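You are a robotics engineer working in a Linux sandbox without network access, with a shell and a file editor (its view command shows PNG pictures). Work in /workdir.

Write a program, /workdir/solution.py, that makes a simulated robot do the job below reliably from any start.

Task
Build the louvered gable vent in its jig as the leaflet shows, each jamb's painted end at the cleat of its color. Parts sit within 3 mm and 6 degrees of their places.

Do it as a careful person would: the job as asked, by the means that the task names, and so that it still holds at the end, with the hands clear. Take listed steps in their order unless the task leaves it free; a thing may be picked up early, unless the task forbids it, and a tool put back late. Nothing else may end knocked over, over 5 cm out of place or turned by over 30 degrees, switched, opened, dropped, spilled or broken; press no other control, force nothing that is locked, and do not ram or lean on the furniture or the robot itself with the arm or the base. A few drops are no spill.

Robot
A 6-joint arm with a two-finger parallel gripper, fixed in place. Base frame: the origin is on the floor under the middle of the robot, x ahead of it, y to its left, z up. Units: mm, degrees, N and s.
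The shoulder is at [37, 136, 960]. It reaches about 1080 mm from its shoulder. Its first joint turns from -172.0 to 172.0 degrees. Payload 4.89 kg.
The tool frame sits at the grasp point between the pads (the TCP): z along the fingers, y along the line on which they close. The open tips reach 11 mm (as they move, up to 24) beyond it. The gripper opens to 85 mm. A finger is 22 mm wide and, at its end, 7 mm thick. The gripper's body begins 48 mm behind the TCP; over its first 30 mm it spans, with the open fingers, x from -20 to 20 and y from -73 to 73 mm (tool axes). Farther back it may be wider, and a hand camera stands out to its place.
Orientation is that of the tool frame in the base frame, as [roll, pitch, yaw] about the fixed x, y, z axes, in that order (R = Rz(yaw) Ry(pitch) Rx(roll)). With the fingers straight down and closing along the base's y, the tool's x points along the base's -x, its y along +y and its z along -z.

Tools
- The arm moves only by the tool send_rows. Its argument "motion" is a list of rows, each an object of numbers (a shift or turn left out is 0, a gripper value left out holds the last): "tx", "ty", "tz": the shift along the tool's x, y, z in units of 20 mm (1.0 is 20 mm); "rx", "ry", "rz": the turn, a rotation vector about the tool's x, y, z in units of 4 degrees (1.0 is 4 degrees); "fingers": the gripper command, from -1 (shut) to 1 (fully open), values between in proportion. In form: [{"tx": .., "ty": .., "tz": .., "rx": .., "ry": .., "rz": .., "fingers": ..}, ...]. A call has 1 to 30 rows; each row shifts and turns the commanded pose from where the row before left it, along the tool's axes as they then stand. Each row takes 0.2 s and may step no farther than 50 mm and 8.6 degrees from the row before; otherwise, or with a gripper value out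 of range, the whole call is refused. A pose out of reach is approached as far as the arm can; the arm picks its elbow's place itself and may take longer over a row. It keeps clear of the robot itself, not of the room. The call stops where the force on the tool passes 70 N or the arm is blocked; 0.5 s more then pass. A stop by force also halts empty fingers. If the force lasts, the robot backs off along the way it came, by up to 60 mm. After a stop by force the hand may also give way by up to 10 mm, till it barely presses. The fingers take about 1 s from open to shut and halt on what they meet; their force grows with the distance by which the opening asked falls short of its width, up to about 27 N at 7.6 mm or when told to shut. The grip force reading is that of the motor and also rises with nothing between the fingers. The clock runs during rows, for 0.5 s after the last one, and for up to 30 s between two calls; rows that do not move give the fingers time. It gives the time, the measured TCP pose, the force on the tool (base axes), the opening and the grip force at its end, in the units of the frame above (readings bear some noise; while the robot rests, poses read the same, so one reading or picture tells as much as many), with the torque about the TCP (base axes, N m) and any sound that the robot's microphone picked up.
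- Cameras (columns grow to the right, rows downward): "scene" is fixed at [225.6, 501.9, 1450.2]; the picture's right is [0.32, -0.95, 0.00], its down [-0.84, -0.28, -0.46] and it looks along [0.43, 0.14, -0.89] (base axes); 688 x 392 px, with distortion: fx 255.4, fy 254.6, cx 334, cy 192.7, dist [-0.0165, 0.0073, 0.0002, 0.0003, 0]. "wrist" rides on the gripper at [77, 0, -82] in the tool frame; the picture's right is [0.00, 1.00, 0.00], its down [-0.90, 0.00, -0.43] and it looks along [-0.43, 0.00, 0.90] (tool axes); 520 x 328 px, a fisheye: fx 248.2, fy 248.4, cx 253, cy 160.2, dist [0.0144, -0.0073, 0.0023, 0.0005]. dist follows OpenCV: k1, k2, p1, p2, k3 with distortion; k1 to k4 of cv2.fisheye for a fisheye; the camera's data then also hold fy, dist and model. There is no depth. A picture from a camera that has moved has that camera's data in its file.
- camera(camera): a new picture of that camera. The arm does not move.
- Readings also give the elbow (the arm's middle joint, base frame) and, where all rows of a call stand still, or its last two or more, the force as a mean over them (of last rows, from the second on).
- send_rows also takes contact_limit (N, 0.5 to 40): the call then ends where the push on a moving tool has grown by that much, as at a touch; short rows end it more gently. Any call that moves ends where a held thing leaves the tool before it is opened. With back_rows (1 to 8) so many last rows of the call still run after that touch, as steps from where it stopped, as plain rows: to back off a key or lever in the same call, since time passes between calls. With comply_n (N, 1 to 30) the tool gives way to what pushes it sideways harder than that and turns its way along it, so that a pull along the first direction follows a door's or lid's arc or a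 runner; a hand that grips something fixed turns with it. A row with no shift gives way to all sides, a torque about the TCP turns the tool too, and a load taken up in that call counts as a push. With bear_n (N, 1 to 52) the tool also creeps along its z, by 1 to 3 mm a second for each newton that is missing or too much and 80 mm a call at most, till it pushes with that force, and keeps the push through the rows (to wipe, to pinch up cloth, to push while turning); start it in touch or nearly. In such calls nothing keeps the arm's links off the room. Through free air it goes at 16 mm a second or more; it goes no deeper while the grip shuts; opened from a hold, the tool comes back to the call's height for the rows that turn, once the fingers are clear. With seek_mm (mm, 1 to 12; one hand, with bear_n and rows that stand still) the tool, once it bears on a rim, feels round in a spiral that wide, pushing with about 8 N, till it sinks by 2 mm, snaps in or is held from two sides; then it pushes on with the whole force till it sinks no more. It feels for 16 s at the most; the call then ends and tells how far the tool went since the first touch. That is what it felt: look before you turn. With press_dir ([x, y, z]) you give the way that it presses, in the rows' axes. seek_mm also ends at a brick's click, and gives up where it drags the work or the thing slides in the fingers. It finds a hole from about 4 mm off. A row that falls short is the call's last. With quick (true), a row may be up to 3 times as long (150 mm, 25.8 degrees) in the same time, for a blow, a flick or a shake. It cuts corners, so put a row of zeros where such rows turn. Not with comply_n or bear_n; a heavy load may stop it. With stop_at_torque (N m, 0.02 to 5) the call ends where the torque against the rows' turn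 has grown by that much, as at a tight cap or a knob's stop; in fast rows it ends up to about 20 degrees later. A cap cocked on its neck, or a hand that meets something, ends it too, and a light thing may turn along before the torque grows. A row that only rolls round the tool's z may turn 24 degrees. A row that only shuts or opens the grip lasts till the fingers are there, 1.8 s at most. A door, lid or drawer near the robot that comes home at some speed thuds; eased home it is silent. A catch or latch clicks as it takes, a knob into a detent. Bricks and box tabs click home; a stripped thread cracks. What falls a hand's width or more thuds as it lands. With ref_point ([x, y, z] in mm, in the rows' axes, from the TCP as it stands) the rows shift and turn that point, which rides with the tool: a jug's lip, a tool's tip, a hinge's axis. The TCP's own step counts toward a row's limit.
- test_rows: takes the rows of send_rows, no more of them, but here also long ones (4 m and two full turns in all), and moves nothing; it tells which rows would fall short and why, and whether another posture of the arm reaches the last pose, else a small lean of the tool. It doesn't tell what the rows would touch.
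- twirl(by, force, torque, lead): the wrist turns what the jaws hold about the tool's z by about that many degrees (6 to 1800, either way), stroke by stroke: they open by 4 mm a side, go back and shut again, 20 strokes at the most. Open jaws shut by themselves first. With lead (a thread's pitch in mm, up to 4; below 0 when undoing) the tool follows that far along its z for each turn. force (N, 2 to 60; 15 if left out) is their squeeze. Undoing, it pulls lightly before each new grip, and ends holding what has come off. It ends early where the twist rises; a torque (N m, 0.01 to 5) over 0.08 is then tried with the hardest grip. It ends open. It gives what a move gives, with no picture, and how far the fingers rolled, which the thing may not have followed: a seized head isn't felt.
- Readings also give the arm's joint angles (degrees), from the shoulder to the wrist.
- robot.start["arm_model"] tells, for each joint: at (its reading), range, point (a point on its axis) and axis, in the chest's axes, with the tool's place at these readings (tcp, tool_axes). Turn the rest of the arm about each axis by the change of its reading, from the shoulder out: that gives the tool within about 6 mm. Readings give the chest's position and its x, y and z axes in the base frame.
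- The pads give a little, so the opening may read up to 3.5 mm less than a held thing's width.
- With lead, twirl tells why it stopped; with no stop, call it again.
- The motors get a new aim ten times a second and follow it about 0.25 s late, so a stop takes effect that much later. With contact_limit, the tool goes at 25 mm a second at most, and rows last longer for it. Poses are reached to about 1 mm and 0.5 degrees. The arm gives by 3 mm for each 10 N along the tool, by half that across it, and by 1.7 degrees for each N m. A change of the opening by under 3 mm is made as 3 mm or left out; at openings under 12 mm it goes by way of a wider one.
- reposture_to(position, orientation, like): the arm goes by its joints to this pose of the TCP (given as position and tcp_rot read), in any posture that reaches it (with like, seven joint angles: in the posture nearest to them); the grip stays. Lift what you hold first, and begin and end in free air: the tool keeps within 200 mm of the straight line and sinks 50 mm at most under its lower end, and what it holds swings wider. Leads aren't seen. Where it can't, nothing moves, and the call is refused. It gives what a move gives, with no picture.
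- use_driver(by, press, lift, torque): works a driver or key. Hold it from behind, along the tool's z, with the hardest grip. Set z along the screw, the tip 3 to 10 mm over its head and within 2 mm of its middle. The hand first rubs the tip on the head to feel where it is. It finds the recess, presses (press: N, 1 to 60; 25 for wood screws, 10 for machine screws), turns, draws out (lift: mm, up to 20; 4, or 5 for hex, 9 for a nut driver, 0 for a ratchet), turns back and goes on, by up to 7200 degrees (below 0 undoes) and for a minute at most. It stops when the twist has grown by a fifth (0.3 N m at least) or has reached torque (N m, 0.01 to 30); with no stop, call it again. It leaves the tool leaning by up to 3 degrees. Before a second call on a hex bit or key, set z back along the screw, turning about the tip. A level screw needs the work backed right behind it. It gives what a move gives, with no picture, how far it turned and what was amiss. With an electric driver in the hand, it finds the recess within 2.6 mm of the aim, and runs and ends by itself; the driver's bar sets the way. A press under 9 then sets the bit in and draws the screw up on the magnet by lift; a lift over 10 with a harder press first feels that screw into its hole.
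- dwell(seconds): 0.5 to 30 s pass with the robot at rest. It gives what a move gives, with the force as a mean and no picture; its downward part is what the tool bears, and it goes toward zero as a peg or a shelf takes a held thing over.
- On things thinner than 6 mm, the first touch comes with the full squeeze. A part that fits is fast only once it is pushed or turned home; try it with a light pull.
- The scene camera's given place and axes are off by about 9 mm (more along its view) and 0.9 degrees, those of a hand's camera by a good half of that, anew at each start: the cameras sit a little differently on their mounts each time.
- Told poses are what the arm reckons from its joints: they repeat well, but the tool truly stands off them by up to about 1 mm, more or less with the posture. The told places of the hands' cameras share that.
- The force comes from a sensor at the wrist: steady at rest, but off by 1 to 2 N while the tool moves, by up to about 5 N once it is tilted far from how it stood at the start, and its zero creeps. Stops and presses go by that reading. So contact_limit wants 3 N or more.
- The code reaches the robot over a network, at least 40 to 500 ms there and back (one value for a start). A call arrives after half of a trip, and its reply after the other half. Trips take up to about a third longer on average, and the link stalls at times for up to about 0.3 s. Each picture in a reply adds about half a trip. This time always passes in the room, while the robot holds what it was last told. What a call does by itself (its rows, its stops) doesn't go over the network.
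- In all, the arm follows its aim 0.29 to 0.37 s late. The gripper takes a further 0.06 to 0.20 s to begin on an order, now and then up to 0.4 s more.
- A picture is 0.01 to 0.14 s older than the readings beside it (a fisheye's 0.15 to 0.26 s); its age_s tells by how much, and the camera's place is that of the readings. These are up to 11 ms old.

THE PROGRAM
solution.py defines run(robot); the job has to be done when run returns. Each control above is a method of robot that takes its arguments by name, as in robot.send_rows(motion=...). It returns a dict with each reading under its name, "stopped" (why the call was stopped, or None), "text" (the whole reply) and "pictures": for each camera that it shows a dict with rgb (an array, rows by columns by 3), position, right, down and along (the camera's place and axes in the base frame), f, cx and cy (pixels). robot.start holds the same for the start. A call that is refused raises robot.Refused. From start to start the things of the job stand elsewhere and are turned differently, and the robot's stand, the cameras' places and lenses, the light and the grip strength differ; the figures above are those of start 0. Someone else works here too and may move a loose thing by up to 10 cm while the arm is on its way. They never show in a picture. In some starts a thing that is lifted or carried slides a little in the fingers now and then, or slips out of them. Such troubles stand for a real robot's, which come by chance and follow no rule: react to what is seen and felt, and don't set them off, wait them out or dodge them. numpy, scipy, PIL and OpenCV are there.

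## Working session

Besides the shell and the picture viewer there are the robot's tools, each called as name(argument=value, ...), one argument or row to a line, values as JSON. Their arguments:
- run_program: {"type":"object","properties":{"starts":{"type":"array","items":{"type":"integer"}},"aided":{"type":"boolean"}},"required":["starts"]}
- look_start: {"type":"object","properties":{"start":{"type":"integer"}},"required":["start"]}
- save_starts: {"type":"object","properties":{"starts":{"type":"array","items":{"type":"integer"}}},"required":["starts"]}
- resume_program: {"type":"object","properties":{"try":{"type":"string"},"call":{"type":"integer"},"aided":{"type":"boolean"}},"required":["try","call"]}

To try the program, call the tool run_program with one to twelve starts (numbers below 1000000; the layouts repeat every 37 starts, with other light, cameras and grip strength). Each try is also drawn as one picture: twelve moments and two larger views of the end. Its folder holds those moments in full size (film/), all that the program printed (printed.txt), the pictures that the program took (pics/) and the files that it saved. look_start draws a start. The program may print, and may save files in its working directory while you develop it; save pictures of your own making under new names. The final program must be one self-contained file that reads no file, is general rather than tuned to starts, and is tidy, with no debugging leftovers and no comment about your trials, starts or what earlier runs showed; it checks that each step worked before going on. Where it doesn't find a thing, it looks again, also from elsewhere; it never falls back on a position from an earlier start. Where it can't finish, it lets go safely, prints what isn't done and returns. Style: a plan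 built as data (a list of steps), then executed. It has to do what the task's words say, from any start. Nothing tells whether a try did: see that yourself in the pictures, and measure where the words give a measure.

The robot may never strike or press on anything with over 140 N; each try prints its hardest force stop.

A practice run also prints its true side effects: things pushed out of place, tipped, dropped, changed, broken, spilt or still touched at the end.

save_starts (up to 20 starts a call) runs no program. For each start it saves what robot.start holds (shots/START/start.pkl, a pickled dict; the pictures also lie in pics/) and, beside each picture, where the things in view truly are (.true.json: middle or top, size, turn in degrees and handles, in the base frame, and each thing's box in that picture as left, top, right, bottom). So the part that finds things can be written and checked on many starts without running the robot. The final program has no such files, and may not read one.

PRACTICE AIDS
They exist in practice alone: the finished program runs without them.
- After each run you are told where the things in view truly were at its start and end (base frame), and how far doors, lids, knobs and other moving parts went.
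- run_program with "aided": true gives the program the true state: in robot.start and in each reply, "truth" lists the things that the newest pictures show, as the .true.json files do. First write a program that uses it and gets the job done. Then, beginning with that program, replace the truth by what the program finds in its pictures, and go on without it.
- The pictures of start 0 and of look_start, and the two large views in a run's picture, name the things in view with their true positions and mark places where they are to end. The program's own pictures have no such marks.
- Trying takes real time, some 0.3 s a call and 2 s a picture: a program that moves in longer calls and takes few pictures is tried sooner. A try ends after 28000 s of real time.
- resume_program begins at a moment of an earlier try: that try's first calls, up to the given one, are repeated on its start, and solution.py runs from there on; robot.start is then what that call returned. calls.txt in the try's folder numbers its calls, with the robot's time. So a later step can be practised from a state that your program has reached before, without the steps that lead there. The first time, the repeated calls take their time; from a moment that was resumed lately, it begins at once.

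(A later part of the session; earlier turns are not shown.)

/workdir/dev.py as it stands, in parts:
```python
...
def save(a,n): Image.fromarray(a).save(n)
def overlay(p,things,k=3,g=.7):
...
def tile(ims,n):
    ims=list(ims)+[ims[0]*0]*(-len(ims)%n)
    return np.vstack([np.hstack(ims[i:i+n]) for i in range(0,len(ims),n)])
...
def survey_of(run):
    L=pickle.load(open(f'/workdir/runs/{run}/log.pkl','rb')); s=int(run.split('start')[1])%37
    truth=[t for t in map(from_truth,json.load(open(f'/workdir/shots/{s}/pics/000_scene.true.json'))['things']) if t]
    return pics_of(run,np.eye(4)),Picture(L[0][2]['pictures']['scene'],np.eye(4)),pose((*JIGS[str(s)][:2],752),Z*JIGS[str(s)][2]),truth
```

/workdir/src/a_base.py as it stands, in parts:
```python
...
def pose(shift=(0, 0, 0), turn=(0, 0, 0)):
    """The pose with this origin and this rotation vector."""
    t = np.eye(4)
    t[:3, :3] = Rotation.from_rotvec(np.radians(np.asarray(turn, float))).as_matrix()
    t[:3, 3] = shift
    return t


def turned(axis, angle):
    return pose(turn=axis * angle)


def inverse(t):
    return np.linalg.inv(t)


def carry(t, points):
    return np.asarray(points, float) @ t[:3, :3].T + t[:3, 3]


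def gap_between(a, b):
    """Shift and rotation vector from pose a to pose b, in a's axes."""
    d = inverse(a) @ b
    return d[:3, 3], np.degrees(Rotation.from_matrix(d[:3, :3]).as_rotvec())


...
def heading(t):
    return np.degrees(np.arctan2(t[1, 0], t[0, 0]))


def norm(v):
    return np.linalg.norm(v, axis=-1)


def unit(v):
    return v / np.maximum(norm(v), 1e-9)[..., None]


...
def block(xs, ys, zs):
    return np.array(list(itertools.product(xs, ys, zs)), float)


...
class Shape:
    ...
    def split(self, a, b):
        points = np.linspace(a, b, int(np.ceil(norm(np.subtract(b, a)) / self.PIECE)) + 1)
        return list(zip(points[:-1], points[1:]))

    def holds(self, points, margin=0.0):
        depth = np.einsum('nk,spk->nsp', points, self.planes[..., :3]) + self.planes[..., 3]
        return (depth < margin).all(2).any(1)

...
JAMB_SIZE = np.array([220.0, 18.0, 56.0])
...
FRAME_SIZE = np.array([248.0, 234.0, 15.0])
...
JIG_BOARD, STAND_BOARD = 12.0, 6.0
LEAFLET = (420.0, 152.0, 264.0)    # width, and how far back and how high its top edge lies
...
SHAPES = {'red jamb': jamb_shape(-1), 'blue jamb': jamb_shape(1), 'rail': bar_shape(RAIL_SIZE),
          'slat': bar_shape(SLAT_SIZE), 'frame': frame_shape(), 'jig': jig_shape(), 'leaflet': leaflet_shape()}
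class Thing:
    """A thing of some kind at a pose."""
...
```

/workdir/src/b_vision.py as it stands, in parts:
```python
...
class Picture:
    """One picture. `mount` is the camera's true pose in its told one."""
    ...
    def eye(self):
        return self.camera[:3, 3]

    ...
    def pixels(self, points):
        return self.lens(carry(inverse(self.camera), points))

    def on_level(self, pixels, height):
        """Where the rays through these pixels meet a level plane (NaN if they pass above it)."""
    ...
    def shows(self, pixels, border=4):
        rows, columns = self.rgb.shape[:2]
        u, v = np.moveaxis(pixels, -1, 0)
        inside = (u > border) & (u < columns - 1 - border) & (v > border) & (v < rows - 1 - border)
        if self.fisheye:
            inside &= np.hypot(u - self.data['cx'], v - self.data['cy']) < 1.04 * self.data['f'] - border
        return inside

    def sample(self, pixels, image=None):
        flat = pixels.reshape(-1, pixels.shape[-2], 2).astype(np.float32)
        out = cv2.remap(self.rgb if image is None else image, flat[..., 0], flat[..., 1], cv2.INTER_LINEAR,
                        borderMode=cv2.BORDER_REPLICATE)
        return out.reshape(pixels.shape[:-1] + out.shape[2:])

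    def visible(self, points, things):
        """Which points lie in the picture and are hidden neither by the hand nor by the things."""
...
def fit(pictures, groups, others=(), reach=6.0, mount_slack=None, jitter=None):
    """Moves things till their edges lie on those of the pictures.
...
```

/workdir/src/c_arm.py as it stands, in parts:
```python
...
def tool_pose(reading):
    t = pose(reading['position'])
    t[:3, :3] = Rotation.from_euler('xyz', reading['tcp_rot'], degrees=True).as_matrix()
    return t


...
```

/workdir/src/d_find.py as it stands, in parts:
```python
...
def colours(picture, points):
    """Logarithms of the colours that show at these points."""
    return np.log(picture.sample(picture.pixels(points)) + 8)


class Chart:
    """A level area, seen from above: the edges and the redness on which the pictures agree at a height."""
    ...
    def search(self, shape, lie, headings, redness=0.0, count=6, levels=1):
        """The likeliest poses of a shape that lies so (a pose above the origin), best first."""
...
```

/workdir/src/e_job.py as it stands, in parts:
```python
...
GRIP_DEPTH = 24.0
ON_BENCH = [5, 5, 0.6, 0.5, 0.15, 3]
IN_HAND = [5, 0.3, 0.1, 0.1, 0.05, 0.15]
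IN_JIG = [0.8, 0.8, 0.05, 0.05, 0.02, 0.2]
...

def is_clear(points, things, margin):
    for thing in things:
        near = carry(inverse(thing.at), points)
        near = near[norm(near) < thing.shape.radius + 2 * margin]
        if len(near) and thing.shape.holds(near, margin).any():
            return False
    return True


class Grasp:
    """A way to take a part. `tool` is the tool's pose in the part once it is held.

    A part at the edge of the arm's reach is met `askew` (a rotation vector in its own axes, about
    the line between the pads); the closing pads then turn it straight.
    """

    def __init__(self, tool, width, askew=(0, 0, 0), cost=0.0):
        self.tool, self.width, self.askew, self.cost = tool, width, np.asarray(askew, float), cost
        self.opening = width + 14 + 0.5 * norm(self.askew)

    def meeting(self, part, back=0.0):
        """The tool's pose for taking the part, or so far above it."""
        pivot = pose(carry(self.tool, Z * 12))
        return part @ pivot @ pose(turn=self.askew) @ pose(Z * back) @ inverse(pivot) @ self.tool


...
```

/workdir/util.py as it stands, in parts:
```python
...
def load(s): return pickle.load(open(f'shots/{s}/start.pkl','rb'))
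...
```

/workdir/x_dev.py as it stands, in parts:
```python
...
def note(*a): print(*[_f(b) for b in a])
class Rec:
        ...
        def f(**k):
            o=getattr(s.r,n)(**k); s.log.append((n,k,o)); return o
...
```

run_program(
  starts=[74,75,76,77,78,79,80,81,82,83,84,85],
  aided=true,
)

```text
start 74: the program ran to its end; ended at 54 s after 24 calls; force stops 0; side effects: none; picture: runs/017_start74/film.png
truly, at the start (base frame, mm): red tipped jamb middle [371.0, 703.0, 773.0], turned -40.0 degrees; blue tipped jamb middle [603.0, 451.0, 773.0], turned 136.0 degrees; louver slat middle [677.0, 279.0, 772.0], turned -49.0 degrees; louver slat middle [711.0, 309.0, 772.0], turned -49.0 degrees; louver slat middle [746.0, 340.0, 772.0], turned -49.0 degrees; louver slat middle [780.0, 370.0, 772.0], turned -49.0 degrees; thick frame rail middle [815.0, 401.0, 771.0], turned -49.0 degrees; thick frame rail middle [866.0, 543.0, 765.0], turned -35.0 degrees; face frame middle [234.0, 776.0, 747.0], turned -131.0 degrees
truly, at the end (base frame, mm): red tipped jamb middle [371.0, 703.0, 773.0], turned -40.0 degrees; blue tipped jamb middle [603.0, 451.0, 773.0], turned 136.0 degrees; louver slat middle [677.0, 279.0, 772.0], turned -49.0 degrees; louver slat middle [711.0, 309.0, 772.0], turned -49.0 degrees; louver slat middle [746.0, 340.0, 772.0], turned -49.0 degrees; louver slat middle [780.0, 370.0, 772.0], turned -49.0 degrees; thick frame rail middle [815.0, 401.0, 771.0], turned -49.0 degrees; thick frame rail middle [866.0, 543.0, 765.0], turned -35.0 degrees; face frame middle [234.0, 776.0, 747.0], turned -131.0 degrees; slat stand middle [763.0, 355.0, 751.0], turned -49.0 degrees; leaflet middle [633.0, 802.0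, 873.0], turned -44.0 degrees; plaster guard middle [1081.0, 244.0, 768.0], turned -41.0 degrees
solution.py:948: RuntimeWarning: divide by zero encountered in scalar divide
  u=p.pixels(P); J=np.stack([p.pixels(P+e)-u for e in (X,Y)],1); d=np.linalg.solve(J,uv-u); P[:2]+=d*min(1,200/norm(d))

start 75: the program ran to its end; ended at 49 s after 24 calls; force stops 0; side effects: none; picture: runs/017_start75/film.png
truly, at the start (base frame, mm): red tipped jamb middle [294.0, 627.0, 773.0], turned -57.0 degrees; blue tipped jamb middle [591.0, 453.0, 773.0], turned -52.0 degrees; louver slat middle [606.0, 217.0, 772.0], turned -36.0 degrees; louver slat middle [633.0, 255.0, 772.0], turned -36.0 degrees; louver slat middle [660.0, 292.0, 772.0], turned -36.0 degrees; louver slat middle [687.0, 329.0, 772.0], turned -36.0 degrees; thick frame rail middle [714.0, 367.0, 771.0], turned -36.0 degrees; thick frame rail middle [840.0, 457.0, 765.0], turned 141.0 degrees; face frame middle [181.0, 768.0, 747.0], turned 53.0 degrees; slat stand middle [674.0, 311.0, 751.0], turned -36.0 degrees; red test cap middle [839.0, 7.0, 752.0], turned -133.0 degrees
truly, at the end (base frame, mm): red tipped jamb middle [294.0, 627.0, 773.0], turned -57.0 degrees; blue tipped jamb middle [591.0, 453.0, 773.0], turned -52.0 degrees; louver slat middle [606.0, 217.0, 772.0], turned -36.0 degrees; louver slat middle [633.0, 255.0, 772.0], turned -36.0 degrees; louver slat middle [660.0, 292.0, 772.0], turned -36.0 degrees; louver slat middle [687.0, 329.0, 772.0], turned -36.0 degrees; thick frame rail middle [714.0, 367.0, 771.0], turned -36.0 degrees; thick frame rail middle [840.0, 457.0, 765.0], turned 141.0 degrees; face frame middle [181.0, 768.0, 747.0], turned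 53.0 degrees; slat stand middle [674.0, 311.0, 751.0], turned -36.0 degrees; leaflet middle [626.0, 763.0, 873.0], turned -49.0 degrees; plaster guard middle [996.0, 189.0, 768.0], turned -43.0 degrees
solution.py:948: RuntimeWarning: divide by zero encountered in scalar divide
  u=p.pixels(P); J=np.stack([p.pixels(P+e)-u for e in (X,Y)],1); d=np.linalg.solve(J,uv-u); P[:2]+=d*min(1,200/norm(d))

start 76: the program ran to its end; ended at 50 s after 24 calls; force stops 0; side effects: none; picture: runs/017_start76/film.png
truly, at the start (base frame, mm): red tipped jamb middle [497.0, 627.0, 773.0], turned -47.0 degrees; blue tipped jamb middle [821.0, 522.0, 773.0], turned -146.0 degrees; louver slat middle [703.0, 207.0, 772.0], turned -42.0 degrees; louver slat middle [734.0, 241.0, 772.0], turned -42.0 degrees; louver slat middle [765.0, 275.0, 772.0], turned -42.0 degrees; louver slat middle [796.0, 309.0, 772.0], turned -42.0 degrees; thick frame rail middle [826.0, 343.0, 771.0], turned -42.0 degrees; thick frame rail middle [995.0, 375.0, 765.0], turned -44.0 degrees; face frame middle [405.0, 804.0, 747.0], turned -130.0 degrees
truly, at the end (base frame, mm): red tipped jamb middle [497.0, 627.0, 773.0], turned -47.0 degrees; blue tipped jamb middle [821.0, 522.0, 773.0], turned -146.0 degrees; louver slat middle [703.0, 207.0, 772.0], turned -42.0 degrees; louver slat middle [734.0, 241.0, 772.0], turned -42.0 degrees; louver slat middle [765.0, 275.0, 772.0], turned -42.0 degrees; louver slat middle [796.0, 309.0, 772.0], turned -42.0 degrees; thick frame rail middle [826.0, 343.0, 771.0], turned -42.0 degrees; thick frame rail middle [995.0, 375.0, 765.0], turned -44.0 degrees; face frame middle [405.0, 804.0, 747.0], turned -130.0 degrees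; slat stand middle [780.0, 292.0, 751.0], turned -42.0 degrees; leaflet middle [907.0, 712.0, 873.0], turned -45.0 degrees
solution.py:948: RuntimeWarning: divide by zero encountered in scalar divide
  u=p.pixels(P); J=np.stack([p.pixels(P+e)-u for e in (X,Y)],1); d=np.linalg.solve(J,uv-u); P[:2]+=d*min(1,200/norm(d))

start 77: the program ran to its end; ended at 57 s after 24 calls; force stops 0; side effects: none; picture: runs/017_start77/film.png
truly, at the start (base frame, mm): red tipped jamb middle [288.0, 619.0, 773.0], turned -47.0 degrees; blue tipped jamb middle [645.0, 480.0, 773.0], turned -44.0 degrees; louver slat middle [597.0, 209.0, 772.0], turned -50.0 degrees; louver slat middle [632.0, 239.0, 772.0], turned -50.0 degrees; louver slat middle [668.0, 268.0, 772.0], turned -50.0 degrees; louver slat middle [703.0, 298.0, 772.0], turned -50.0 degrees; thick frame rail middle [818.0, 431.0, 765.0], turned 137.0 degrees; thick frame rail middle [773.0, 357.0, 771.0], turned -50.0 degrees; face frame middle [219.0, 794.0, 747.0], turned -51.0 degrees; slat stand middle [685.0, 283.0, 751.0], turned -50.0 degrees
truly, at the end (base frame, mm): red tipped jamb middle [288.0, 619.0, 773.0], turned -47.0 degrees; blue tipped jamb middle [645.0, 480.0, 773.0], turned -44.0 degrees; louver slat middle [597.0, 209.0, 772.0], turned -50.0 degrees; louver slat middle [632.0, 239.0, 772.0], turned -50.0 degrees; louver slat middle [668.0, 268.0, 772.0], turned -50.0 degrees; louver slat middle [703.0, 298.0, 772.0], turned -50.0 degrees; thick frame rail middle [818.0, 431.0, 765.0], turned 137.0 degrees; thick frame rail middle [773.0, 357.0, 771.0], turned -50.0 degrees; face frame middle [219.0, 794.0, 747.0], turned -51.0 degrees; slat stand middle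 [685.0, 283.0, 751.0], turned -50.0 degrees; leaflet middle [677.0, 826.0, 873.0], turned -44.0 degrees
solution.py:948: RuntimeWarning: divide by zero encountered in scalar divide
  u=p.pixels(P); J=np.stack([p.pixels(P+e)-u for e in (X,Y)],1); d=np.linalg.solve(J,uv-u); P[:2]+=d*min(1,200/norm(d))

start 78: the program ran to its end; ended at 50 s after 24 calls; force stops 0; side effects: none; picture: runs/017_start78/film.png
truly, at the start (base frame, mm): red tipped jamb middle [357.0, 672.0, 773.0], turned 148.0 degrees; blue tipped jamb middle [551.0, 413.0, 773.0], turned -40.0 degrees; louver slat middle [668.0, 224.0, 772.0], turned -27.0 degrees; louver slat middle [689.0, 265.0, 772.0], turned -27.0 degrees; louver slat middle [710.0, 306.0, 772.0], turned -27.0 degrees; louver slat middle [731.0, 347.0, 772.0], turned -27.0 degrees; thick frame rail middle [752.0, 388.0, 771.0], turned -27.0 degrees; thick frame rail middle [872.0, 515.0, 765.0], turned 160.0 degrees; face frame middle [215.0, 783.0, 747.0], turned -40.0 degrees
truly, at the end (base frame, mm): red tipped jamb middle [357.0, 672.0, 773.0], turned 148.0 degrees; blue tipped jamb middle [551.0, 413.0, 773.0], turned -40.0 degrees; louver slat middle [668.0, 224.0, 772.0], turned -27.0 degrees; louver slat middle [689.0, 265.0, 772.0], turned -27.0 degrees; louver slat middle [710.0, 306.0, 772.0], turned -27.0 degrees; louver slat middle [731.0, 347.0, 772.0], turned -27.0 degrees; thick frame rail middle [752.0, 388.0, 771.0], turned -27.0 degrees; thick frame rail middle [872.0, 515.0, 765.0], turned 160.0 degrees; face frame middle [215.0, 783.0, 747.0], turned -40.0 degrees; slat stand middle [721.0, 326.0, 751.0], turned -27.0 degrees; plaster guard middle [1040.0, 228.0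, 768.0], turned -39.0 degrees; leaflet middle [603.0, 815.0, 873.0], turned -34.0 degrees
solution.py:948: RuntimeWarning: divide by zero encountered in scalar divide
  u=p.pixels(P); J=np.stack([p.pixels(P+e)-u for e in (X,Y)],1); d=np.linalg.solve(J,uv-u); P[:2]+=d*min(1,200/norm(d))

start 79: the program ran to its end; ended at 48 s after 24 calls; force stops 0; side effects: none; picture: runs/017_start79/film.png
truly, at the start (base frame, mm): red tipped jamb middle [448.0, 663.0, 773.0], turned -52.0 degrees; blue tipped jamb middle [688.0, 381.0, 773.0], turned -47.0 degrees; louver slat middle [769.0, 211.0, 772.0], turned -33.0 degrees; louver slat middle [794.0, 250.0, 772.0], turned -33.0 degrees; louver slat middle [819.0, 289.0, 772.0], turned -33.0 degrees; louver slat middle [844.0, 327.0, 772.0], turned -33.0 degrees; thick frame rail middle [869.0, 366.0, 771.0], turned -33.0 degrees; thick frame rail middle [893.0, 405.0, 771.0], turned -33.0 degrees; face frame middle [298.0, 755.0, 747.0], turned -49.0 degrees
truly, at the end (base frame, mm): red tipped jamb middle [448.0, 663.0, 773.0], turned -52.0 degrees; blue tipped jamb middle [688.0, 381.0, 773.0], turned -47.0 degrees; louver slat middle [769.0, 211.0, 772.0], turned -33.0 degrees; louver slat middle [794.0, 250.0, 772.0], turned -33.0 degrees; louver slat middle [819.0, 289.0, 772.0], turned -33.0 degrees; louver slat middle [844.0, 327.0, 772.0], turned -33.0 degrees; thick frame rail middle [869.0, 366.0, 771.0], turned -33.0 degrees; thick frame rail middle [893.0, 405.0, 771.0], turned -33.0 degrees; face frame middle [298.0, 755.0, 747.0], turned -49.0 degrees; slat stand middle [831.0, 308.0, 751.0], turned -33.0 degrees; leaflet middle [838.0, 734.0, 873.0], turned -42.0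 degrees; plaster guard middle [1065.0, 134.0, 768.0], turned -47.0 degrees
solution.py:948: RuntimeWarning: divide by zero encountered in scalar divide
  u=p.pixels(P); J=np.stack([p.pixels(P+e)-u for e in (X,Y)],1); d=np.linalg.solve(J,uv-u); P[:2]+=d*min(1,200/norm(d))

start 80: the program ran to its end; ended at 55 s after 24 calls; force stops 0; side effects: none; picture: runs/017_start80/film.png
truly, at the start (base frame, mm): red tipped jamb middle [378.0, 533.0, 773.0], turned 138.0 degrees; blue tipped jamb middle [684.0, 398.0, 773.0], turned -50.0 degrees; louver slat middle [691.0, 191.0, 772.0], turned -48.0 degrees; louver slat middle [726.0, 222.0, 772.0], turned -48.0 degrees; louver slat middle [760.0, 253.0, 772.0], turned -48.0 degrees; louver slat middle [794.0, 283.0, 772.0], turned -48.0 degrees; thick frame rail middle [908.0, 482.0, 765.0], turned 164.0 degrees; thick frame rail middle [862.0, 345.0, 771.0], turned -48.0 degrees; face frame middle [293.0, 721.0, 747.0], turned -48.0 degrees; slat stand middle [777.0, 268.0, 751.0], turned -48.0 degrees
truly, at the end (base frame, mm): red tipped jamb middle [378.0, 533.0, 773.0], turned 138.0 degrees; blue tipped jamb middle [684.0, 398.0, 773.0], turned -50.0 degrees; louver slat middle [691.0, 191.0, 772.0], turned -48.0 degrees; louver slat middle [726.0, 222.0, 772.0], turned -48.0 degrees; louver slat middle [760.0, 253.0, 772.0], turned -48.0 degrees; louver slat middle [794.0, 283.0, 772.0], turned -48.0 degrees; thick frame rail middle [908.0, 482.0, 765.0], turned 164.0 degrees; thick frame rail middle [862.0, 345.0, 771.0], turned -48.0 degrees; face frame middle [293.0, 721.0, 747.0], turned -48.0 degrees; slat stand middle [777.0, 268.0, 751.0], turned -48.0 degrees; plaster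 guard middle [1085.0, 134.0, 768.0], turned -43.0 degrees
solution.py:948: RuntimeWarning: divide by zero encountered in scalar divide
  u=p.pixels(P); J=np.stack([p.pixels(P+e)-u for e in (X,Y)],1); d=np.linalg.solve(J,uv-u); P[:2]+=d*min(1,200/norm(d))

start 81: the program ran to its end; ended at 54 s after 24 calls; force stops 0; side effects: none; picture: runs/017_start81/film.png
truly, at the start (base frame, mm): red tipped jamb middle [331.0, 732.0, 773.0], turned -49.0 degrees; blue tipped jamb middle [673.0, 589.0, 773.0], turned -50.0 degrees; louver slat middle [588.0, 284.0, 772.0], turned -44.0 degrees; louver slat middle [620.0, 317.0, 772.0], turned -44.0 degrees; louver slat middle [652.0, 350.0, 772.0], turned -44.0 degrees; louver slat middle [684.0, 384.0, 772.0], turned -44.0 degrees; thick frame rail middle [715.0, 417.0, 771.0], turned -44.0 degrees; thick frame rail middle [889.0, 452.0, 765.0], turned -33.0 degrees; face frame middle [257.0, 892.0, 747.0], turned -48.0 degrees; red test cap middle [838.0, 68.0, 752.0], turned -136.0 degrees
truly, at the end (base frame, mm): red tipped jamb middle [331.0, 732.0, 773.0], turned -49.0 degrees; blue tipped jamb middle [673.0, 589.0, 773.0], turned -50.0 degrees; louver slat middle [588.0, 284.0, 772.0], turned -44.0 degrees; louver slat middle [620.0, 317.0, 772.0], turned -44.0 degrees; louver slat middle [652.0, 350.0, 772.0], turned -44.0 degrees; louver slat middle [684.0, 384.0, 772.0], turned -44.0 degrees; thick frame rail middle [715.0, 417.0, 771.0], turned -44.0 degrees; thick frame rail middle [889.0, 452.0, 765.0], turned -33.0 degrees; face frame middle [257.0, 892.0, 747.0], turned -48.0 degrees; slat stand middle [668.0, 367.0, 751.0], turned -44.0 degrees; leaflet middle [700.0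, 914.0, 873.0], turned -48.0 degrees; plaster guard middle [1003.0, 241.0, 768.0], turned -46.0 degrees
solution.py:948: RuntimeWarning: divide by zero encountered in scalar divide
  u=p.pixels(P); J=np.stack([p.pixels(P+e)-u for e in (X,Y)],1); d=np.linalg.solve(J,uv-u); P[:2]+=d*min(1,200/norm(d))

start 82: the program ran to its end; ended at 55 s after 24 calls; force stops 0; side effects: none; picture: runs/017_start82/film.png
truly, at the start (base frame, mm): red tipped jamb middle [329.0, 641.0, 773.0], turned -40.0 degrees; blue tipped jamb middle [664.0, 455.0, 773.0], turned 151.0 degrees; louver slat middle [622.0, 213.0, 772.0], turned -54.0 degrees; louver slat middle [660.0, 240.0, 772.0], turned -54.0 degrees; louver slat middle [697.0, 266.0, 772.0], turned -54.0 degrees; louver slat middle [735.0, 293.0, 772.0], turned -54.0 degrees; thick frame rail middle [875.0, 449.0, 765.0], turned -10.0 degrees; thick frame rail middle [809.0, 347.0, 771.0], turned -54.0 degrees; face frame middle [199.0, 744.0, 747.0], turned -45.0 degrees; slat stand middle [716.0, 280.0, 751.0], turned -54.0 degrees
truly, at the end (base frame, mm): red tipped jamb middle [329.0, 641.0, 773.0], turned -40.0 degrees; blue tipped jamb middle [664.0, 455.0, 773.0], turned 151.0 degrees; louver slat middle [622.0, 213.0, 772.0], turned -54.0 degrees; louver slat middle [660.0, 240.0, 772.0], turned -54.0 degrees; louver slat middle [697.0, 266.0, 772.0], turned -54.0 degrees; louver slat middle [735.0, 293.0, 772.0], turned -54.0 degrees; thick frame rail middle [875.0, 449.0, 765.0], turned -10.0 degrees; thick frame rail middle [809.0, 347.0, 771.0], turned -54.0 degrees; face frame middle [199.0, 744.0, 747.0], turned -45.0 degrees; slat stand middle [716.0, 280.0, 751.0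], turned -54.0 degrees; leaflet middle [717.0, 764.0, 873.0], turned -40.0 degrees; plaster guard middle [1018.0, 158.0, 768.0], turned -45.0 degrees
solution.py:948: RuntimeWarning: divide by zero encountered in scalar divide
  u=p.pixels(P); J=np.stack([p.pixels(P+e)-u for e in (X,Y)],1); d=np.linalg.solve(J,uv-u); P[:2]+=d*min(1,200/norm(d))

start 83: the program ran to its end; ended at 48 s after 24 calls; force stops 0; side effects: none; picture: runs/017_start83/film.png
truly, at the start (base frame, mm): red tipped jamb middle [430.0, 487.0, 773.0], turned 123.0 degrees; blue tipped jamb middle [711.0, 311.0, 773.0], turned 123.0 degrees; louver slat middle [731.0, 88.0, 772.0], turned -55.0 degrees; louver slat middle [769.0, 114.0, 772.0], turned -55.0 degrees; louver slat middle [807.0, 141.0, 772.0], turned -55.0 degrees; louver slat middle [844.0, 167.0, 772.0], turned -55.0 degrees; thick frame rail middle [882.0, 193.0, 771.0], turned -55.0 degrees; thick frame rail middle [920.0, 220.0, 771.0], turned -55.0 degrees; face frame middle [359.0, 666.0, 747.0], turned -49.0 degrees
truly, at the end (base frame, mm): red tipped jamb middle [430.0, 487.0, 773.0], turned 123.0 degrees; blue tipped jamb middle [711.0, 311.0, 773.0], turned 123.0 degrees; louver slat middle [731.0, 88.0, 772.0], turned -55.0 degrees; louver slat middle [769.0, 114.0, 772.0], turned -55.0 degrees; louver slat middle [807.0, 141.0, 772.0], turned -55.0 degrees; louver slat middle [844.0, 167.0, 772.0], turned -55.0 degrees; thick frame rail middle [882.0, 193.0, 771.0], turned -55.0 degrees; thick frame rail middle [920.0, 220.0, 771.0], turned -55.0 degrees; face frame middle [359.0, 666.0, 747.0], turned -49.0 degrees; slat stand middle [825.0, 154.0, 751.0], turned -55.0 degrees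; leaflet middle [833.0, 629.0, 873.0], turned -58.0 degrees; plaster guard middle [1086.0, -10.0, 768.0], turned -50.0 degrees
solution.py:948: RuntimeWarning: divide by zero encountered in scalar divide
  u=p.pixels(P); J=np.stack([p.pixels(P+e)-u for e in (X,Y)],1); d=np.linalg.solve(J,uv-u); P[:2]+=d*min(1,200/norm(d))

start 84: the program ran to its end; ended at 50 s after 24 calls; force stops 0; side effects: none; picture: runs/017_start84/film.png
truly, at the start (base frame, mm): red tipped jamb middle [509.0, 637.0, 773.0], turned -53.0 degrees; blue tipped jamb middle [748.0, 391.0, 773.0], turned -66.0 degrees; louver slat middle [771.0, 201.0, 772.0], turned -53.0 degrees; louver slat middle [808.0, 229.0, 772.0], turned -53.0 degrees; louver slat middle [845.0, 257.0, 772.0], turned -53.0 degrees; louver slat middle [881.0, 284.0, 772.0], turned -53.0 degrees; thick frame rail middle [918.0, 312.0, 771.0], turned -53.0 degrees; thick frame rail middle [841.0, 586.0, 765.0], turned 126.0 degrees; face frame middle [432.0, 789.0, 747.0], turned -50.0 degrees; slat stand middle [863.0, 270.0, 751.0], turned -53.0 degrees
truly, at the end (base frame, mm): red tipped jamb middle [509.0, 637.0, 773.0], turned -53.0 degrees; blue tipped jamb middle [748.0, 391.0, 773.0], turned -66.0 degrees; louver slat middle [771.0, 201.0, 772.0], turned -53.0 degrees; louver slat middle [808.0, 229.0, 772.0], turned -53.0 degrees; louver slat middle [845.0, 257.0, 772.0], turned -53.0 degrees; louver slat middle [881.0, 284.0, 772.0], turned -53.0 degrees; thick frame rail middle [918.0, 312.0, 771.0], turned -53.0 degrees; thick frame rail middle [841.0, 586.0, 765.0], turned 126.0 degrees; face frame middle [432.0, 789.0, 747.0], turned -50.0 degrees; slat stand middle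 [863.0, 270.0, 751.0], turned -53.0 degrees
solution.py:948: RuntimeWarning: divide by zero encountered in scalar divide
  u=p.pixels(P); J=np.stack([p.pixels(P+e)-u for e in (X,Y)],1); d=np.linalg.solve(J,uv-u); P[:2]+=d*min(1,200/norm(d))

start 85: the program ran to its end; ended at 50 s after 24 calls; force stops 0; side effects: none; picture: runs/017_start85/film.png
truly, at the start (base frame, mm): red tipped jamb middle [491.0, 663.0, 773.0], turned -60.0 degrees; blue tipped jamb middle [590.0, 346.0, 773.0], turned -65.0 degrees; louver slat middle [680.0, 185.0, 772.0], turned -59.0 degrees; louver slat middle [719.0, 209.0, 772.0], turned -59.0 degrees; louver slat middle [758.0, 233.0, 772.0], turned -59.0 degrees; louver slat middle [797.0, 257.0, 772.0], turned -59.0 degrees; thick frame rail middle [837.0, 281.0, 771.0], turned -59.0 degrees; thick frame rail middle [876.0, 305.0, 771.0], turned -59.0 degrees; face frame middle [356.0, 799.0, 747.0], turned -55.0 degrees; slat stand middle [778.0, 245.0, 751.0], turned -59.0 degrees
truly, at the end (base frame, mm): red tipped jamb middle [491.0, 663.0, 773.0], turned -60.0 degrees; blue tipped jamb middle [590.0, 346.0, 773.0], turned -65.0 degrees; louver slat middle [680.0, 185.0, 772.0], turned -59.0 degrees; louver slat middle [719.0, 209.0, 772.0], turned -59.0 degrees; louver slat middle [758.0, 233.0, 772.0], turned -59.0 degrees; louver slat middle [797.0, 257.0, 772.0], turned -59.0 degrees; thick frame rail middle [837.0, 281.0, 771.0], turned -59.0 degrees; thick frame rail middle [876.0, 305.0, 771.0], turned -59.0 degrees; face frame middle [356.0, 799.0, 747.0], turned -55.0 degrees; slat stand middle [778.0, 245.0, 751.0], turned -59.0 degrees; leaflet middle [820.0, 718.0, 873.0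], turned -53.0 degrees; plaster guard middle [1037.0, 81.0, 768.0], turned -51.0 degrees
solution.py:948: RuntimeWarning: divide by zero encountered in scalar divide
  u=p.pixels(P); J=np.stack([p.pixels(P+e)-u for e in (X,Y)],1); d=np.linalg.solve(J,uv-u); P[:2]+=d*min(1,200/norm(d))
```

```bash
cd /workdir && cat > src/d_find2.py <<'E'


BENCH = 740.0
CLEATS_APART, CLEATS_Y = 181.0, -120.0
ON_BENCH = [5, 5, 0.6, 0.5, 0.15, 3]
MOUNT_SLACK, JITTER = [5, 5, 6, 0.8, 0.8, 0.8], [0.4, 0.4, 0.4, 0.07, 0.07, 0.07]


def find_jig(picture):
    """The jig's rough pose, from its red and its blue cleat and the white lettering between them, or None."""
    red, green, blue = np.moveaxis(picture.data['rgb'] + 6.0, -1, 0)

    def patches(mask):
        _, _, sizes, centres = cv2.connectedComponentsWithStats(mask.astype(np.uint8))
        return picture.on_level(centres[1:][sizes[1:, 4] > 8], BENCH + JIG_BOARD + 12)

    best, found = 1.15, None
    for a, b in itertools.product(patches((red > 1.9 * green) & (green < 1.2 * blue) & (red > 50)),
                                  patches((blue > 1.35 * red) & (blue > 35))):
        if abs(norm(b - a) - CLEATS_APART) < 18:
            at = pose((a + b) / 2, Z * np.degrees(np.arctan2(*(b - a)[1::-1]))) @ pose((0, -CLEATS_Y, -12))
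            lines = carry(at, block(CLEATS_Y + np.array([-3, 0, 3, -15, 15]), np.linspace(-35, 35, 30), [0])[:, [1, 0, 2]])
            white = picture.sample(picture.pixels(lines)).min(1).reshape(5, -1).mean(1) + 1
            if white[:3].max() / white[3:].max() > best:
                best, found = white[:3].max() / white[3:].max(), at
    return found


def find_leaflet(pictures, jig):
    """The pose behind the jig at which the leaflet's white rim shows best, and how well it does."""
    width, back, height = LEAFLET
    slope = np.array([0, back, height])
    shares = np.linspace(0, 1, 14)[1:-1, None]

    def rim(inset):
        foot, side = unit(slope) * inset, X * (width / 2 - inset)
        across = (shares - 0.5) * width * X
        return np.vstack([across + foot, across + slope - foot, shares * slope + side, shares * slope - side])

    feet = block(np.arange(-300, 301, 6), np.arange(120, 361, 6), [-JIG_BOARD])
    whites = [np.log(p.rgb.min(2) + 15) for p in pictures]
    found = []
    for angle in range(-24, 25, 2):
        total, count = 0, 10
        for picture, white in zip(pictures, whites):
            inner, outer = (picture.pixels(carry(jig, feet[:, None] + carry(turned(Z, angle), rim(d)))) for d in (6, -6))
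            step = picture.sample(inner, white) - picture.sample(outer, white)
            total, count = total + (np.clip(step, -0.6, 0.6) * picture.shows(outer)).sum(1), count + picture.shows(outer).sum(1)
        score = total / count
        found.append((score.max(), jig @ pose(feet[score.argmax()], Z * angle)))
    return max(found, key=lambda f: f[0])


def paint_of(jamb, pictures, others):
    """'red' or 'blue' if the jamb's painted end differs so from its bare one, else None."""
    end, half, top = JAMB_SIZE / 2
    spots = np.vstack([block((2.5 - end, 6 - end), (-5, 0, 5), [top]), block([-end], (-5, 0, 5), (0, 10, 20)),
                       block((2.5 - end, 6 - end), (-half, half), (0, 10, 20))])
    tints = []
    for points in (carry(jamb.at, spots), carry(jamb.at, spots * (-0.85, 1, 1))):
        seen = np.vstack([colours(p, points)[p.visible(points, [jamb, *others])] for p in pictures])
        if len(seen) < 4:
            return None
        tints.append(np.median(seen - seen.mean(1, keepdims=True), 0))
    red, green, blue = tints[0] - tints[1]
    paint_of.tint = (blue - red, red + blue - 2 * green)  # DEV
    return 'blue' if blue - red > 0.8 else 'red' if red + blue - 2 * green > 0.4 else None


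def nearest(pictures, thing, count=5):
    """The pictures that show the most of a thing."""
    points = carry(thing.at, thing.shape.pieces[::3, 0])
    worth = [p.visible(points, []).mean() / norm(p.eye - thing.at[:3, 3]) ** 2 for p in pictures]
    return [pictures[i] for i in np.argsort(worth)[::-1][:count]]


def overlap(a, b):
    middles = a.shape.pieces.mean(1) * 0.9
    return not is_clear(carry(a.at, middles), [b], 0.5)


def find_frame(pictures, bench):
    """The face frame, or None. The camera's mount is fitted along with it."""
    lie = pose(Z * (bench + FRAME_SIZE[2] / 2))
    was = pictures[0].mount.copy()
    for picture in pictures:
        centre = pose(picture.on_level((picture.data['cx'], picture.data['cy']), bench))
        score, at = Chart([picture], centre, (300, 300)).search(SHAPES['frame'], lie, range(0, 180, 2), -0.3, count=1)[0]
        for quarter in (0, 90) if score > 0.3 else ():
            frame = Thing('frame', at @ turned(Z, quarter))
            near = nearest(pictures, frame)
            for reach in (10, 5):
                share, count = fit(near, [([frame], [8, 8, 0.3, 0.05, 0.05, 3])], (), reach, MOUNT_SLACK, JITTER)[frame]
            if share > 0.75 and count > 100:
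                return frame
            pictures[0].mount[:] = was
    return None
E
cat >> src/a_base.py <<'E'


def is_clear(points, things, margin):
    for thing in things:
        near = carry(inverse(thing.at), points)
        near = near[norm(near) < thing.shape.radius + 2 * margin]
        if len(near) and thing.shape.holds(near, margin).any():
            return False
    return True
E
python - <<'E'
import re
s=open('/workdir/src/e_job.py').read()
a=s.index('def is_clear'); b=s.index('class Grasp')
s=s[:a]+s[b:]
s=s.replace("ON_BENCH = [5, 5, 0.6, 0.5, 0.15, 3]\n","")
open('/workdir/src/e_job.py','w').write(s)
E
cat > t10.py <<'E'
from dev import *
import os
runs=[r.split('/')[1] for r in sorted(glob.glob('runs/017*'))]
for run in runs[int(sys.argv[1])::2]:
    P,sc,J,T=survey_of(run); t0=time.time()
    J0=find_jig(sc); ls,L=find_leaflet([sc],J0); t1=time.time()
    fr=find_frame(P,740); t2=time.time()
    r=Chart(P,J0,(190,190)).search(SHAPES['jig'],pose(Z*752),np.arange(-8,8.1,1),count=2,levels=4)
    jig=Thing('jig',r[0][1]); f=fit(nearest(P,jig,6),[([jig],[3,3,.5,.1,.1,1])],[fr],5)
    lf=Thing('leaflet',jig.at@inverse(J0)@L); was=lf.at; g=fit(nearest(P,lf,6),[([lf],[10,10,.5,.1,.1,2])],[fr],8)
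    note(run,gap_between(J,J0)[0][:2],'leaf',ls,g[lf],gap_between(was,lf.at)[0][:2],'jig',[s for s,_ in r],f[jig],gap_between(J,jig.at)[0],t1-t0,t2-t1,time.time()-t2)
    pickle.dump((P[0].mount,fr.at,jig.at,lf.at),open('v/%s.pkl'%run,'wb'))
E
python t10.py 0 & python t10.py 1; wait
```

```text
017_start75 (23.3 8.96) leaf 0.37 (0.78 217.4) (-8.35 -1.79) jig (1.56 0.67) (0.66 752.5) (10.2 2.72 -0.22) 0.57 1.48 1.45
017_start77 (24.5 14.7) leaf 0.32 (0.33 160.3) (3.23 -8.02) jig (1.63 0.67) (0.71 774.4) (7.87 10.2 -0.23) 0.52 1.51 1.48
017_start79 (-10.9 12.7) leaf 0.13 (0.28 241.5) (1.31 -2.14) jig (1.64 0.71) (0.78 783.8) (-8.70 23.2 0.11) 0.55 1.48 1.60
017_start81 (-8.59 11.6) leaf 0.49 (0.91 149.5) (2.56 -2.95) jig (1.62 0.64) (0.76 764.4) (0.76 3.75 -0.50) 0.53 1.52 1.39
017_start83 (3.46 2.90) leaf 0.50 (0.85 193.4) (-1.32 6.44) jig (1.60 0.71) (0.76 807.1) (3.83 -10.9 -0.13) 0.57 1.41 1.41
017_start85 (24.8 -1.52) leaf 0.42 (0.88 163.6) (-2.97 15.9) jig (1.68 0.76) (0.73 797.5) (9.65 15.6 -0.08) 0.51 1.42 1.36Traceback (most recent call last):
  File "/workdir/t10.py", line 9, in <module>
    jig=Thing('jig',r[0][1]); f=fit(nearest(P,jig,6),[([jig],[3,3,.5,.1,.1,1])],[fr],5)
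                                ~~~^^^^^^^^^^^^^^^^^^^^^^^^^^^^^^^^^^^^^^^^^^^^^^^^^^^^
  File "<string>", line 420, in fit
  File "<string>", line 420, in <genexpr>
  File "<string>", line 354, in __init__
  File "<string>", line 335, in visible
AttributeError: 'NoneType' object has no attribute 'shape'
```

```bash
cd /workdir && cat > t11.py <<'E'
from dev import *
P,sc,J,T=survey_of('017_start74')
tr=[t for t in T if t.kind=='frame'][0]
lie = pose(Z * 747.5)
for p in P[:4]:
    centre = pose(p.on_level((p.data['cx'], p.data['cy']), 740))
    s,at=Chart([p], centre, (300, 300)).search(SHAPES['frame'], lie, range(0, 180, 2), -0.3, count=1)[0]
    note(s,gap_between(tr.at,at))
    frame=Thing('frame',at); near=nearest(P,frame)
    for reach in (10, 5):
        r = fit(near, [([frame], [8, 8, 0.3, 0.05, 0.05, 3])], (), reach, MOUNT_SLACK, JITTER)[frame]; note(r,gap_between(tr.at,frame.at),gap_between(np.eye(4),P[0].mount))
ims=[overlay(p,[frame],k=1) for p in P[:3]]
for s in (77,79):
    P,sc,J,T=survey_of('017_start%d'%s); m,fr,jig,lf=pickle.load(open('v/017_start%d.pkl'%s,'rb'))
    J0=find_jig(sc); ls,L=find_leaflet([sc],J0)
    ims.append(overlay(sc,[Thing('leaflet',L)],k=1)[:328,80:600]); P[0].mount[:]=m
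    note(s,carry(lf,(0,76,132)),heading(lf))
    ls,L=find_leaflet(P,jig); note(ls,carry(L,(0,76,132)),heading(L))
save(tile(ims,3),'v/a.png')
E
python t11.py
```

```text
0.29 ((-3.70 -3.88 0.00) (0.00 0.00 -89.0))
(0.51 492.6) ((-3.35 -11.6 0.02) (-0.01 -0.05 -90.0)) ((6.42 -6.66 3.02) (-0.95 -0.09 0.63))
(0.51 494.8) ((-3.33 -12.2 0.02) (-0.03 -0.07 -90.4)) ((8.16 -6.85 3.90) (-0.89 -0.42 0.72))
0.34 ((-4.16 -11.0 0.00) (-0.00 -0.00 -91.0))
(0.52 494.1) ((-3.37 -12.5 0.00) (-0.00 -0.03 -90.4)) ((8.29 -6.90 4.11) (-0.92 -0.46 0.72))
(0.52 494.5) ((-3.34 -12.3 0.00) (-0.02 -0.05 -90.4)) ((8.31 -6.86 4.00) (-0.88 -0.45 0.73))
0.38 ((-4.75 -12.6 0.00) (-0.00 -0.00 -91.0))
(0.51 495.0) ((-3.42 -12.6 -0.00) (-0.01 -0.03 -90.4)) ((8.37 -6.61 4.18) (-0.87 -0.49 0.71))
(0.52 494.5) ((-3.34 -12.3 -0.00) (-0.02 -0.05 -90.4)) ((8.33 -6.81 4.01) (-0.88 -0.46 0.73))
0.15 ((274.0 363.6 -0.00) (0.00 0.00 179.0))
(0.31 437.6) ((275.5 368.8 -0.02) (0.01 0.00 -179.8)) ((8.98 -2.88 0.70) (-0.45 -0.48 -0.18))
(0.31 439.2) ((275.3 370.7 -0.02) (0.02 -0.00 -179.4)) ((8.53 -2.52 1.14) (-0.49 -0.30 -0.57))
77 (677.0 811.3 871.5) -40.8
0.43 (662.4 811.7 871.4) -43.9
79 (704.1 672.8 872.0) -58.5
0.36 (829.4 719.3 872.0) -43.2
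```

View /workdir/v/a.png

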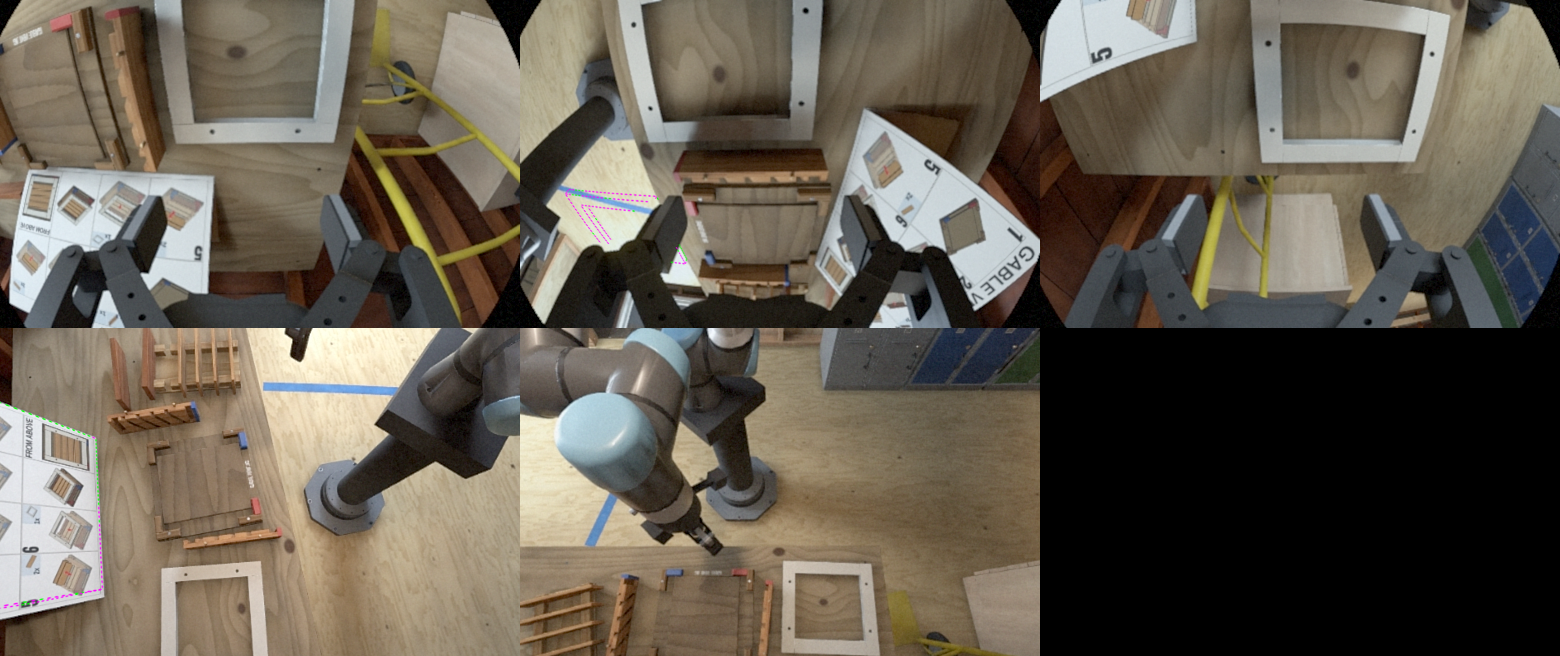

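```bash
cd /workdir && cat > t12.py <<'E'
from dev import *
S=[(s,pickle.load(open(f'shots/{s}/start.pkl','rb'))) for s in range(0,40,3)]
S+=[(r.split('start')[1],pickle.load(open(r+'/log.pkl','rb'))[0][2]) for r in sorted(glob.glob('runs/01[67]*'))]
for s,st in S:
    w=Picture(st['pictures']['wrist'],np.eye(4)); c=inverse(tool_pose(st))@w.told; d=w.data; e=st['pictures']['scene']
    print(s,c[:3,3].round(),c[:3,2].round(2),c[:3,0].round(1),d['rgb'].shape[:2],d['f'],d.get('model'),'|',np.round(e['position']),np.round(e['along'],1),e['rgb'].shape[:2],round(e['f']),e.get('model'),list(st['pictures']) if len(st['pictures'])!=2 else '')
E
python t12.py
```

```text
0 [ 78.   0. -82.] [-0.43  0.    0.9 ] [-0.  1. -0.] (328, 520) 248.2 fisheye | [ 226.  502. 1450.] [ 0.4  0.1 -0.9] (392, 688) 255 radial 
3 [ 78.  -0. -82.] [-0.43 -0.    0.9 ] [-0.  1.  0.] (328, 520) 248.2 fisheye | [  52.  645. 1450.] [ 0.1 -0.4 -0.9] (392, 688) 229 radial 
6 [ 78.  -0. -82.] [-0.43 -0.    0.9 ] [-0.  1.  0.] (328, 520) 248.2 fisheye | [ 401.  649. 1449.] [ 0.1 -0.1 -1. ] (392, 688) 244 radial 
9 [ 78.   0. -82.] [-0.43  0.    0.9 ] [ 0.  1. -0.] (328, 520) 248.2 fisheye | [ 223.  496. 1450.] [ 0.2 -0.3 -0.9] (392, 688) 217 radial 
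12 [ 78.  -0. -82.] [-0.43 -0.    0.9 ] [-0.  1.  0.] (328, 520) 248.2 fisheye | [ 398.  649. 1449.] [-0.1 -0.1 -1. ] (392, 688) 263 radial 
15 [ 78.   0. -82.] [-0.43  0.    0.9 ] [-0.  1. -0.] (328, 520) 248.2 fisheye | [ 400.  646. 1449.] [ 0.  -0.3 -0.9] (392, 688) 277 radial 
18 [ 78.   0. -82.] [-0.43 -0.    0.9 ] [-0.  1. -0.] (328, 520) 248.2 fisheye | [ 398.  647. 1289.] [-0.1 -0.2 -1. ] (392, 688) 217 radial 
21 [ 79.   0. -81.] [-0.43  0.    0.9 ] [ 0.  1. -0.] (328, 520) 248.2 fisheye | [ 225.  653. 1450.] [ 0.4  0.2 -0.9] (392, 688) 273 radial 
24 [ 78.   0. -82.] [-0.43 -0.    0.9 ] [0. 1. 0.] (328, 520) 248.2 fisheye | [  56.  498. 1451.] [ 0.5 -0.1 -0.9] (392, 688) 255 radial 
27 [ 78.  -0. -82.] [-0.43 -0.    0.9 ] [-0.  1.  0.] (328, 520) 248.2 fisheye | [ 223.  646. 1450.] [ 0.2 -0.3 -0.9] (392, 688) 217 radial 
30 [ 78.   0. -82.] [-0.43  0.    0.9 ] [ 0.  1. -0.] (328, 520) 248.2 fisheye | [ 399.  646. 1449.] [-0.1 -0.3 -0.9] (392, 688) 284 radial 
33 [ 78.  -0. -82.] [-0.43 -0.    0.9 ] [0. 1. 0.] (328, 520) 248.2 fisheye | [  56.  648. 1450.] [ 0.4 -0.1 -0.9] (392, 688) 324 radial 
36 [ 78.  -0. -82.] [-0.43  0.    0.9 ] [0. 1. 0.] (328, 520) 248.2 fisheye | [ 399.  646. 1449.] [-0.1 -0.3 -1. ] (392, 688) 286 radial 
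39 [ 78.  -0. -82.] [-0.43  0.    0.9 ] [ 0.  1. -0.] (328, 520) 248.2 fisheye | [  57.  653. 1452.] [ 0.6  0.3 -0.8] (392, 688) 223 radial 
41 [ 78.  -0. -82.] [-0.43  0.    0.9 ] [0. 1. 0.] (328, 520) 248.2 fisheye | [ 224.  648. 1289.] [ 0.3 -0.1 -0.9] (392, 688) 217 radial 
47 [ 78.   0. -82.] [-0.43  0.    0.9 ] [-0.  1. -0.] (328, 520) 248.2 fisheye | [ 404.  650. 1449.] [ 0.3 -0.  -1. ] (392, 688) 308 radial 
58 [ 78.   0. -82.] [-0.43  0.    0.9 ] [-0.  1. -0.] (328, 520) 248.2 fisheye | [ 403.  503. 1449.] [ 0.2  0.3 -0.9] (392, 688) 217 radial 
60 [ 78.  -0. -82.] [-0.43  0.    0.9 ] [ 0.  1. -0.] (328, 520) 248.2 fisheye | [ 401. -499. 1449.] [ 0.1  0.1 -1. ] (392, 688) 254 radial 
63 [ 78.   0. -82.] [-0.43 -0.    0.9 ] [-0.  1.  0.] (328, 520) 248.2 fisheye | [ 397.  647. 1449.] [-0.2 -0.2 -0.9] (392, 688) 235 radial 
72 [ 78.  -0. -82.] [-0.43 -0.    0.9 ] [0. 1. 0.] (328, 520) 248.2 fisheye | [ 402.  495. 1450.] [ 0.1 -0.4 -0.9] (392, 688) 217 radial 
74 [ 77.   0. -81.] [-0.43  0.    0.9 ] [ 0.  1. -0.] (328, 520) 248.2 fisheye | [ 221.  648. 1289.] [ 0.1 -0.2 -1. ] (392, 688) 217 radial 
75 [ 78.   0. -82.] [-0.43  0.    0.9 ] [-0.  1. -0.] (328, 520) 248.2 fisheye | [ 397.  645. 1450.] [-0.2 -0.4 -0.9] (392, 688) 252 radial 
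76 [ 78.  -0. -82.] [-0.43 -0.    0.9 ] [-0.  1.  0.] (328, 520) 248.2 fisheye | [  56.  645. 1292.] [ 0.5 -0.4 -0.8] (392, 688) 271 radial 
77 [ 78.   0. -82.] [-0.43 -0.    0.9 ] [-0.  1.  0.] (328, 520) 248.2 fisheye | [ 222.  648. 1289.] [ 0.1 -0.2 -1. ] (392, 688) 217 radial 
78 [ 78.  -0. -82.] [-0.43 -0.    0.9 ] [-0.  1.  0.] (328, 520) 248.2 fisheye | [ 398.  648. 1449.] [-0.2 -0.2 -1. ] (392, 688) 312 radial 
79 [ 78.   0. -82.] [-0.43  0.    0.9 ] [ 0.  1. -0.] (328, 520) 248.2 fisheye | [ 397.  647. 1449.] [-0.3 -0.2 -0.9] (392, 688) 247 radial 
80 [ 78.   0. -82.] [-0.43  0.    0.9 ] [ 0.  1. -0.] (328, 520) 248.2 fisheye | [ 402.  502. 1449.] [ 0.2  0.1 -1. ] (392, 688) 217 radial 
81 [ 78.   0. -82.] [-0.43  0.    0.9 ] [0. 1. 0.] (328, 520) 248.2 fisheye | [  56.  648. 1450.] [ 0.5 -0.1 -0.9] (392, 688) 262 radial 
82 [ 78.   0. -82.] [-0.43  0.    0.9 ] [-0.  1. -0.] (328, 520) 248.2 fisheye | [ 223.  498. 1450.] [ 0.2 -0.1 -1. ] (392, 688) 217 radial 
83 [ 78.  -0. -82.] [-0.43  0.    0.9 ] [ 0.  1. -0.] (328, 520) 248.2 fisheye | [ 408.  500. 1451.] [ 0.6 -0.  -0.8] (392, 688) 217 radial 
84 [ 78.  -0. -82.] [-0.43 -0.    0.9 ] [-0.  1.  0.] (328, 520) 248.2 fisheye | [ 402.  499. 1449.] [ 0.2 -0.1 -1. ] (392, 688) 293 radial 
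85 [ 78.  -0. -82.] [-0.43 -0.    0.9 ] [0. 1. 0.] (328, 520) 248.2 fisheye | [ 401.  497. 1449.] [ 0.1 -0.2 -1. ] (392, 688) 217 radial 
```

```bash
cd /workdir && cat > t11.py <<'E'
from dev import *
P,sc,J,T=survey_of('017_start74')
tr=[t for t in T if t.kind=='frame'][0]
lie = pose(Z * 747.5)
for p in P[1:3]:
    centre = pose(p.on_level((p.data['cx'], p.data['cy']), 740))
    s,at=Chart([p], centre, (300, 300)).search(SHAPES['frame'], lie, range(0, 180, 2), -0.3, count=1)[0]
    note(s,gap_between(tr.at,at)); P[0].mount[:]=np.eye(4)
    frame=Thing('frame',at@turned(Z,90)); near=nearest(P,frame)
    for reach in (16,10, 5):
        r = fit(near, [([frame], [8, 8, 0.3, 0.05, 0.05, 3])], (), reach, MOUNT_SLACK, JITTER)[frame]; note(r,gap_between(tr.at,frame.at),gap_between(np.eye(4),P[0].mount))
ims=[overlay(p,[frame],k=1) for p in near]
save(tile(ims,3),'v/a.png')
E
python t11.py
```

```text
0.28 ((10.3 -1.82 0.00) (-0.00 -0.00 -179.0))
(0.42 496.1) ((1.59 -9.11 0.02) (-0.04 -0.02 -89.1)) ((-2.88 -7.34 2.29) (-0.90 1.00 0.18))
(0.52 495.2) ((-3.25 -12.3 0.02) (-0.05 -0.05 -90.3)) ((7.58 -6.92 4.05) (-0.92 -0.32 0.71))
(0.52 494.5) ((-3.32 -12.3 0.02) (-0.06 -0.07 -90.4)) ((8.26 -6.90 3.97) (-0.89 -0.44 0.72))
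0.38 ((-4.71 -12.6 0.00) (-0.00 -0.00 -91.0))
(0.47 492.1) ((-2.46 -7.38 0.01) (-0.02 0.00 -0.35)) ((0.72 -4.10 0.86) (-1.29 0.07 0.50))
(0.77 492.9) ((0.55 -1.36 -0.03) (-0.01 0.02 -0.02)) ((6.83 3.43 -11.7) (-0.02 -0.19 0.50))
(0.88 493.3) ((0.46 -0.45 -0.04) (0.01 0.01 0.08)) ((6.10 4.89 -12.8) (0.20 0.03 0.54))
```

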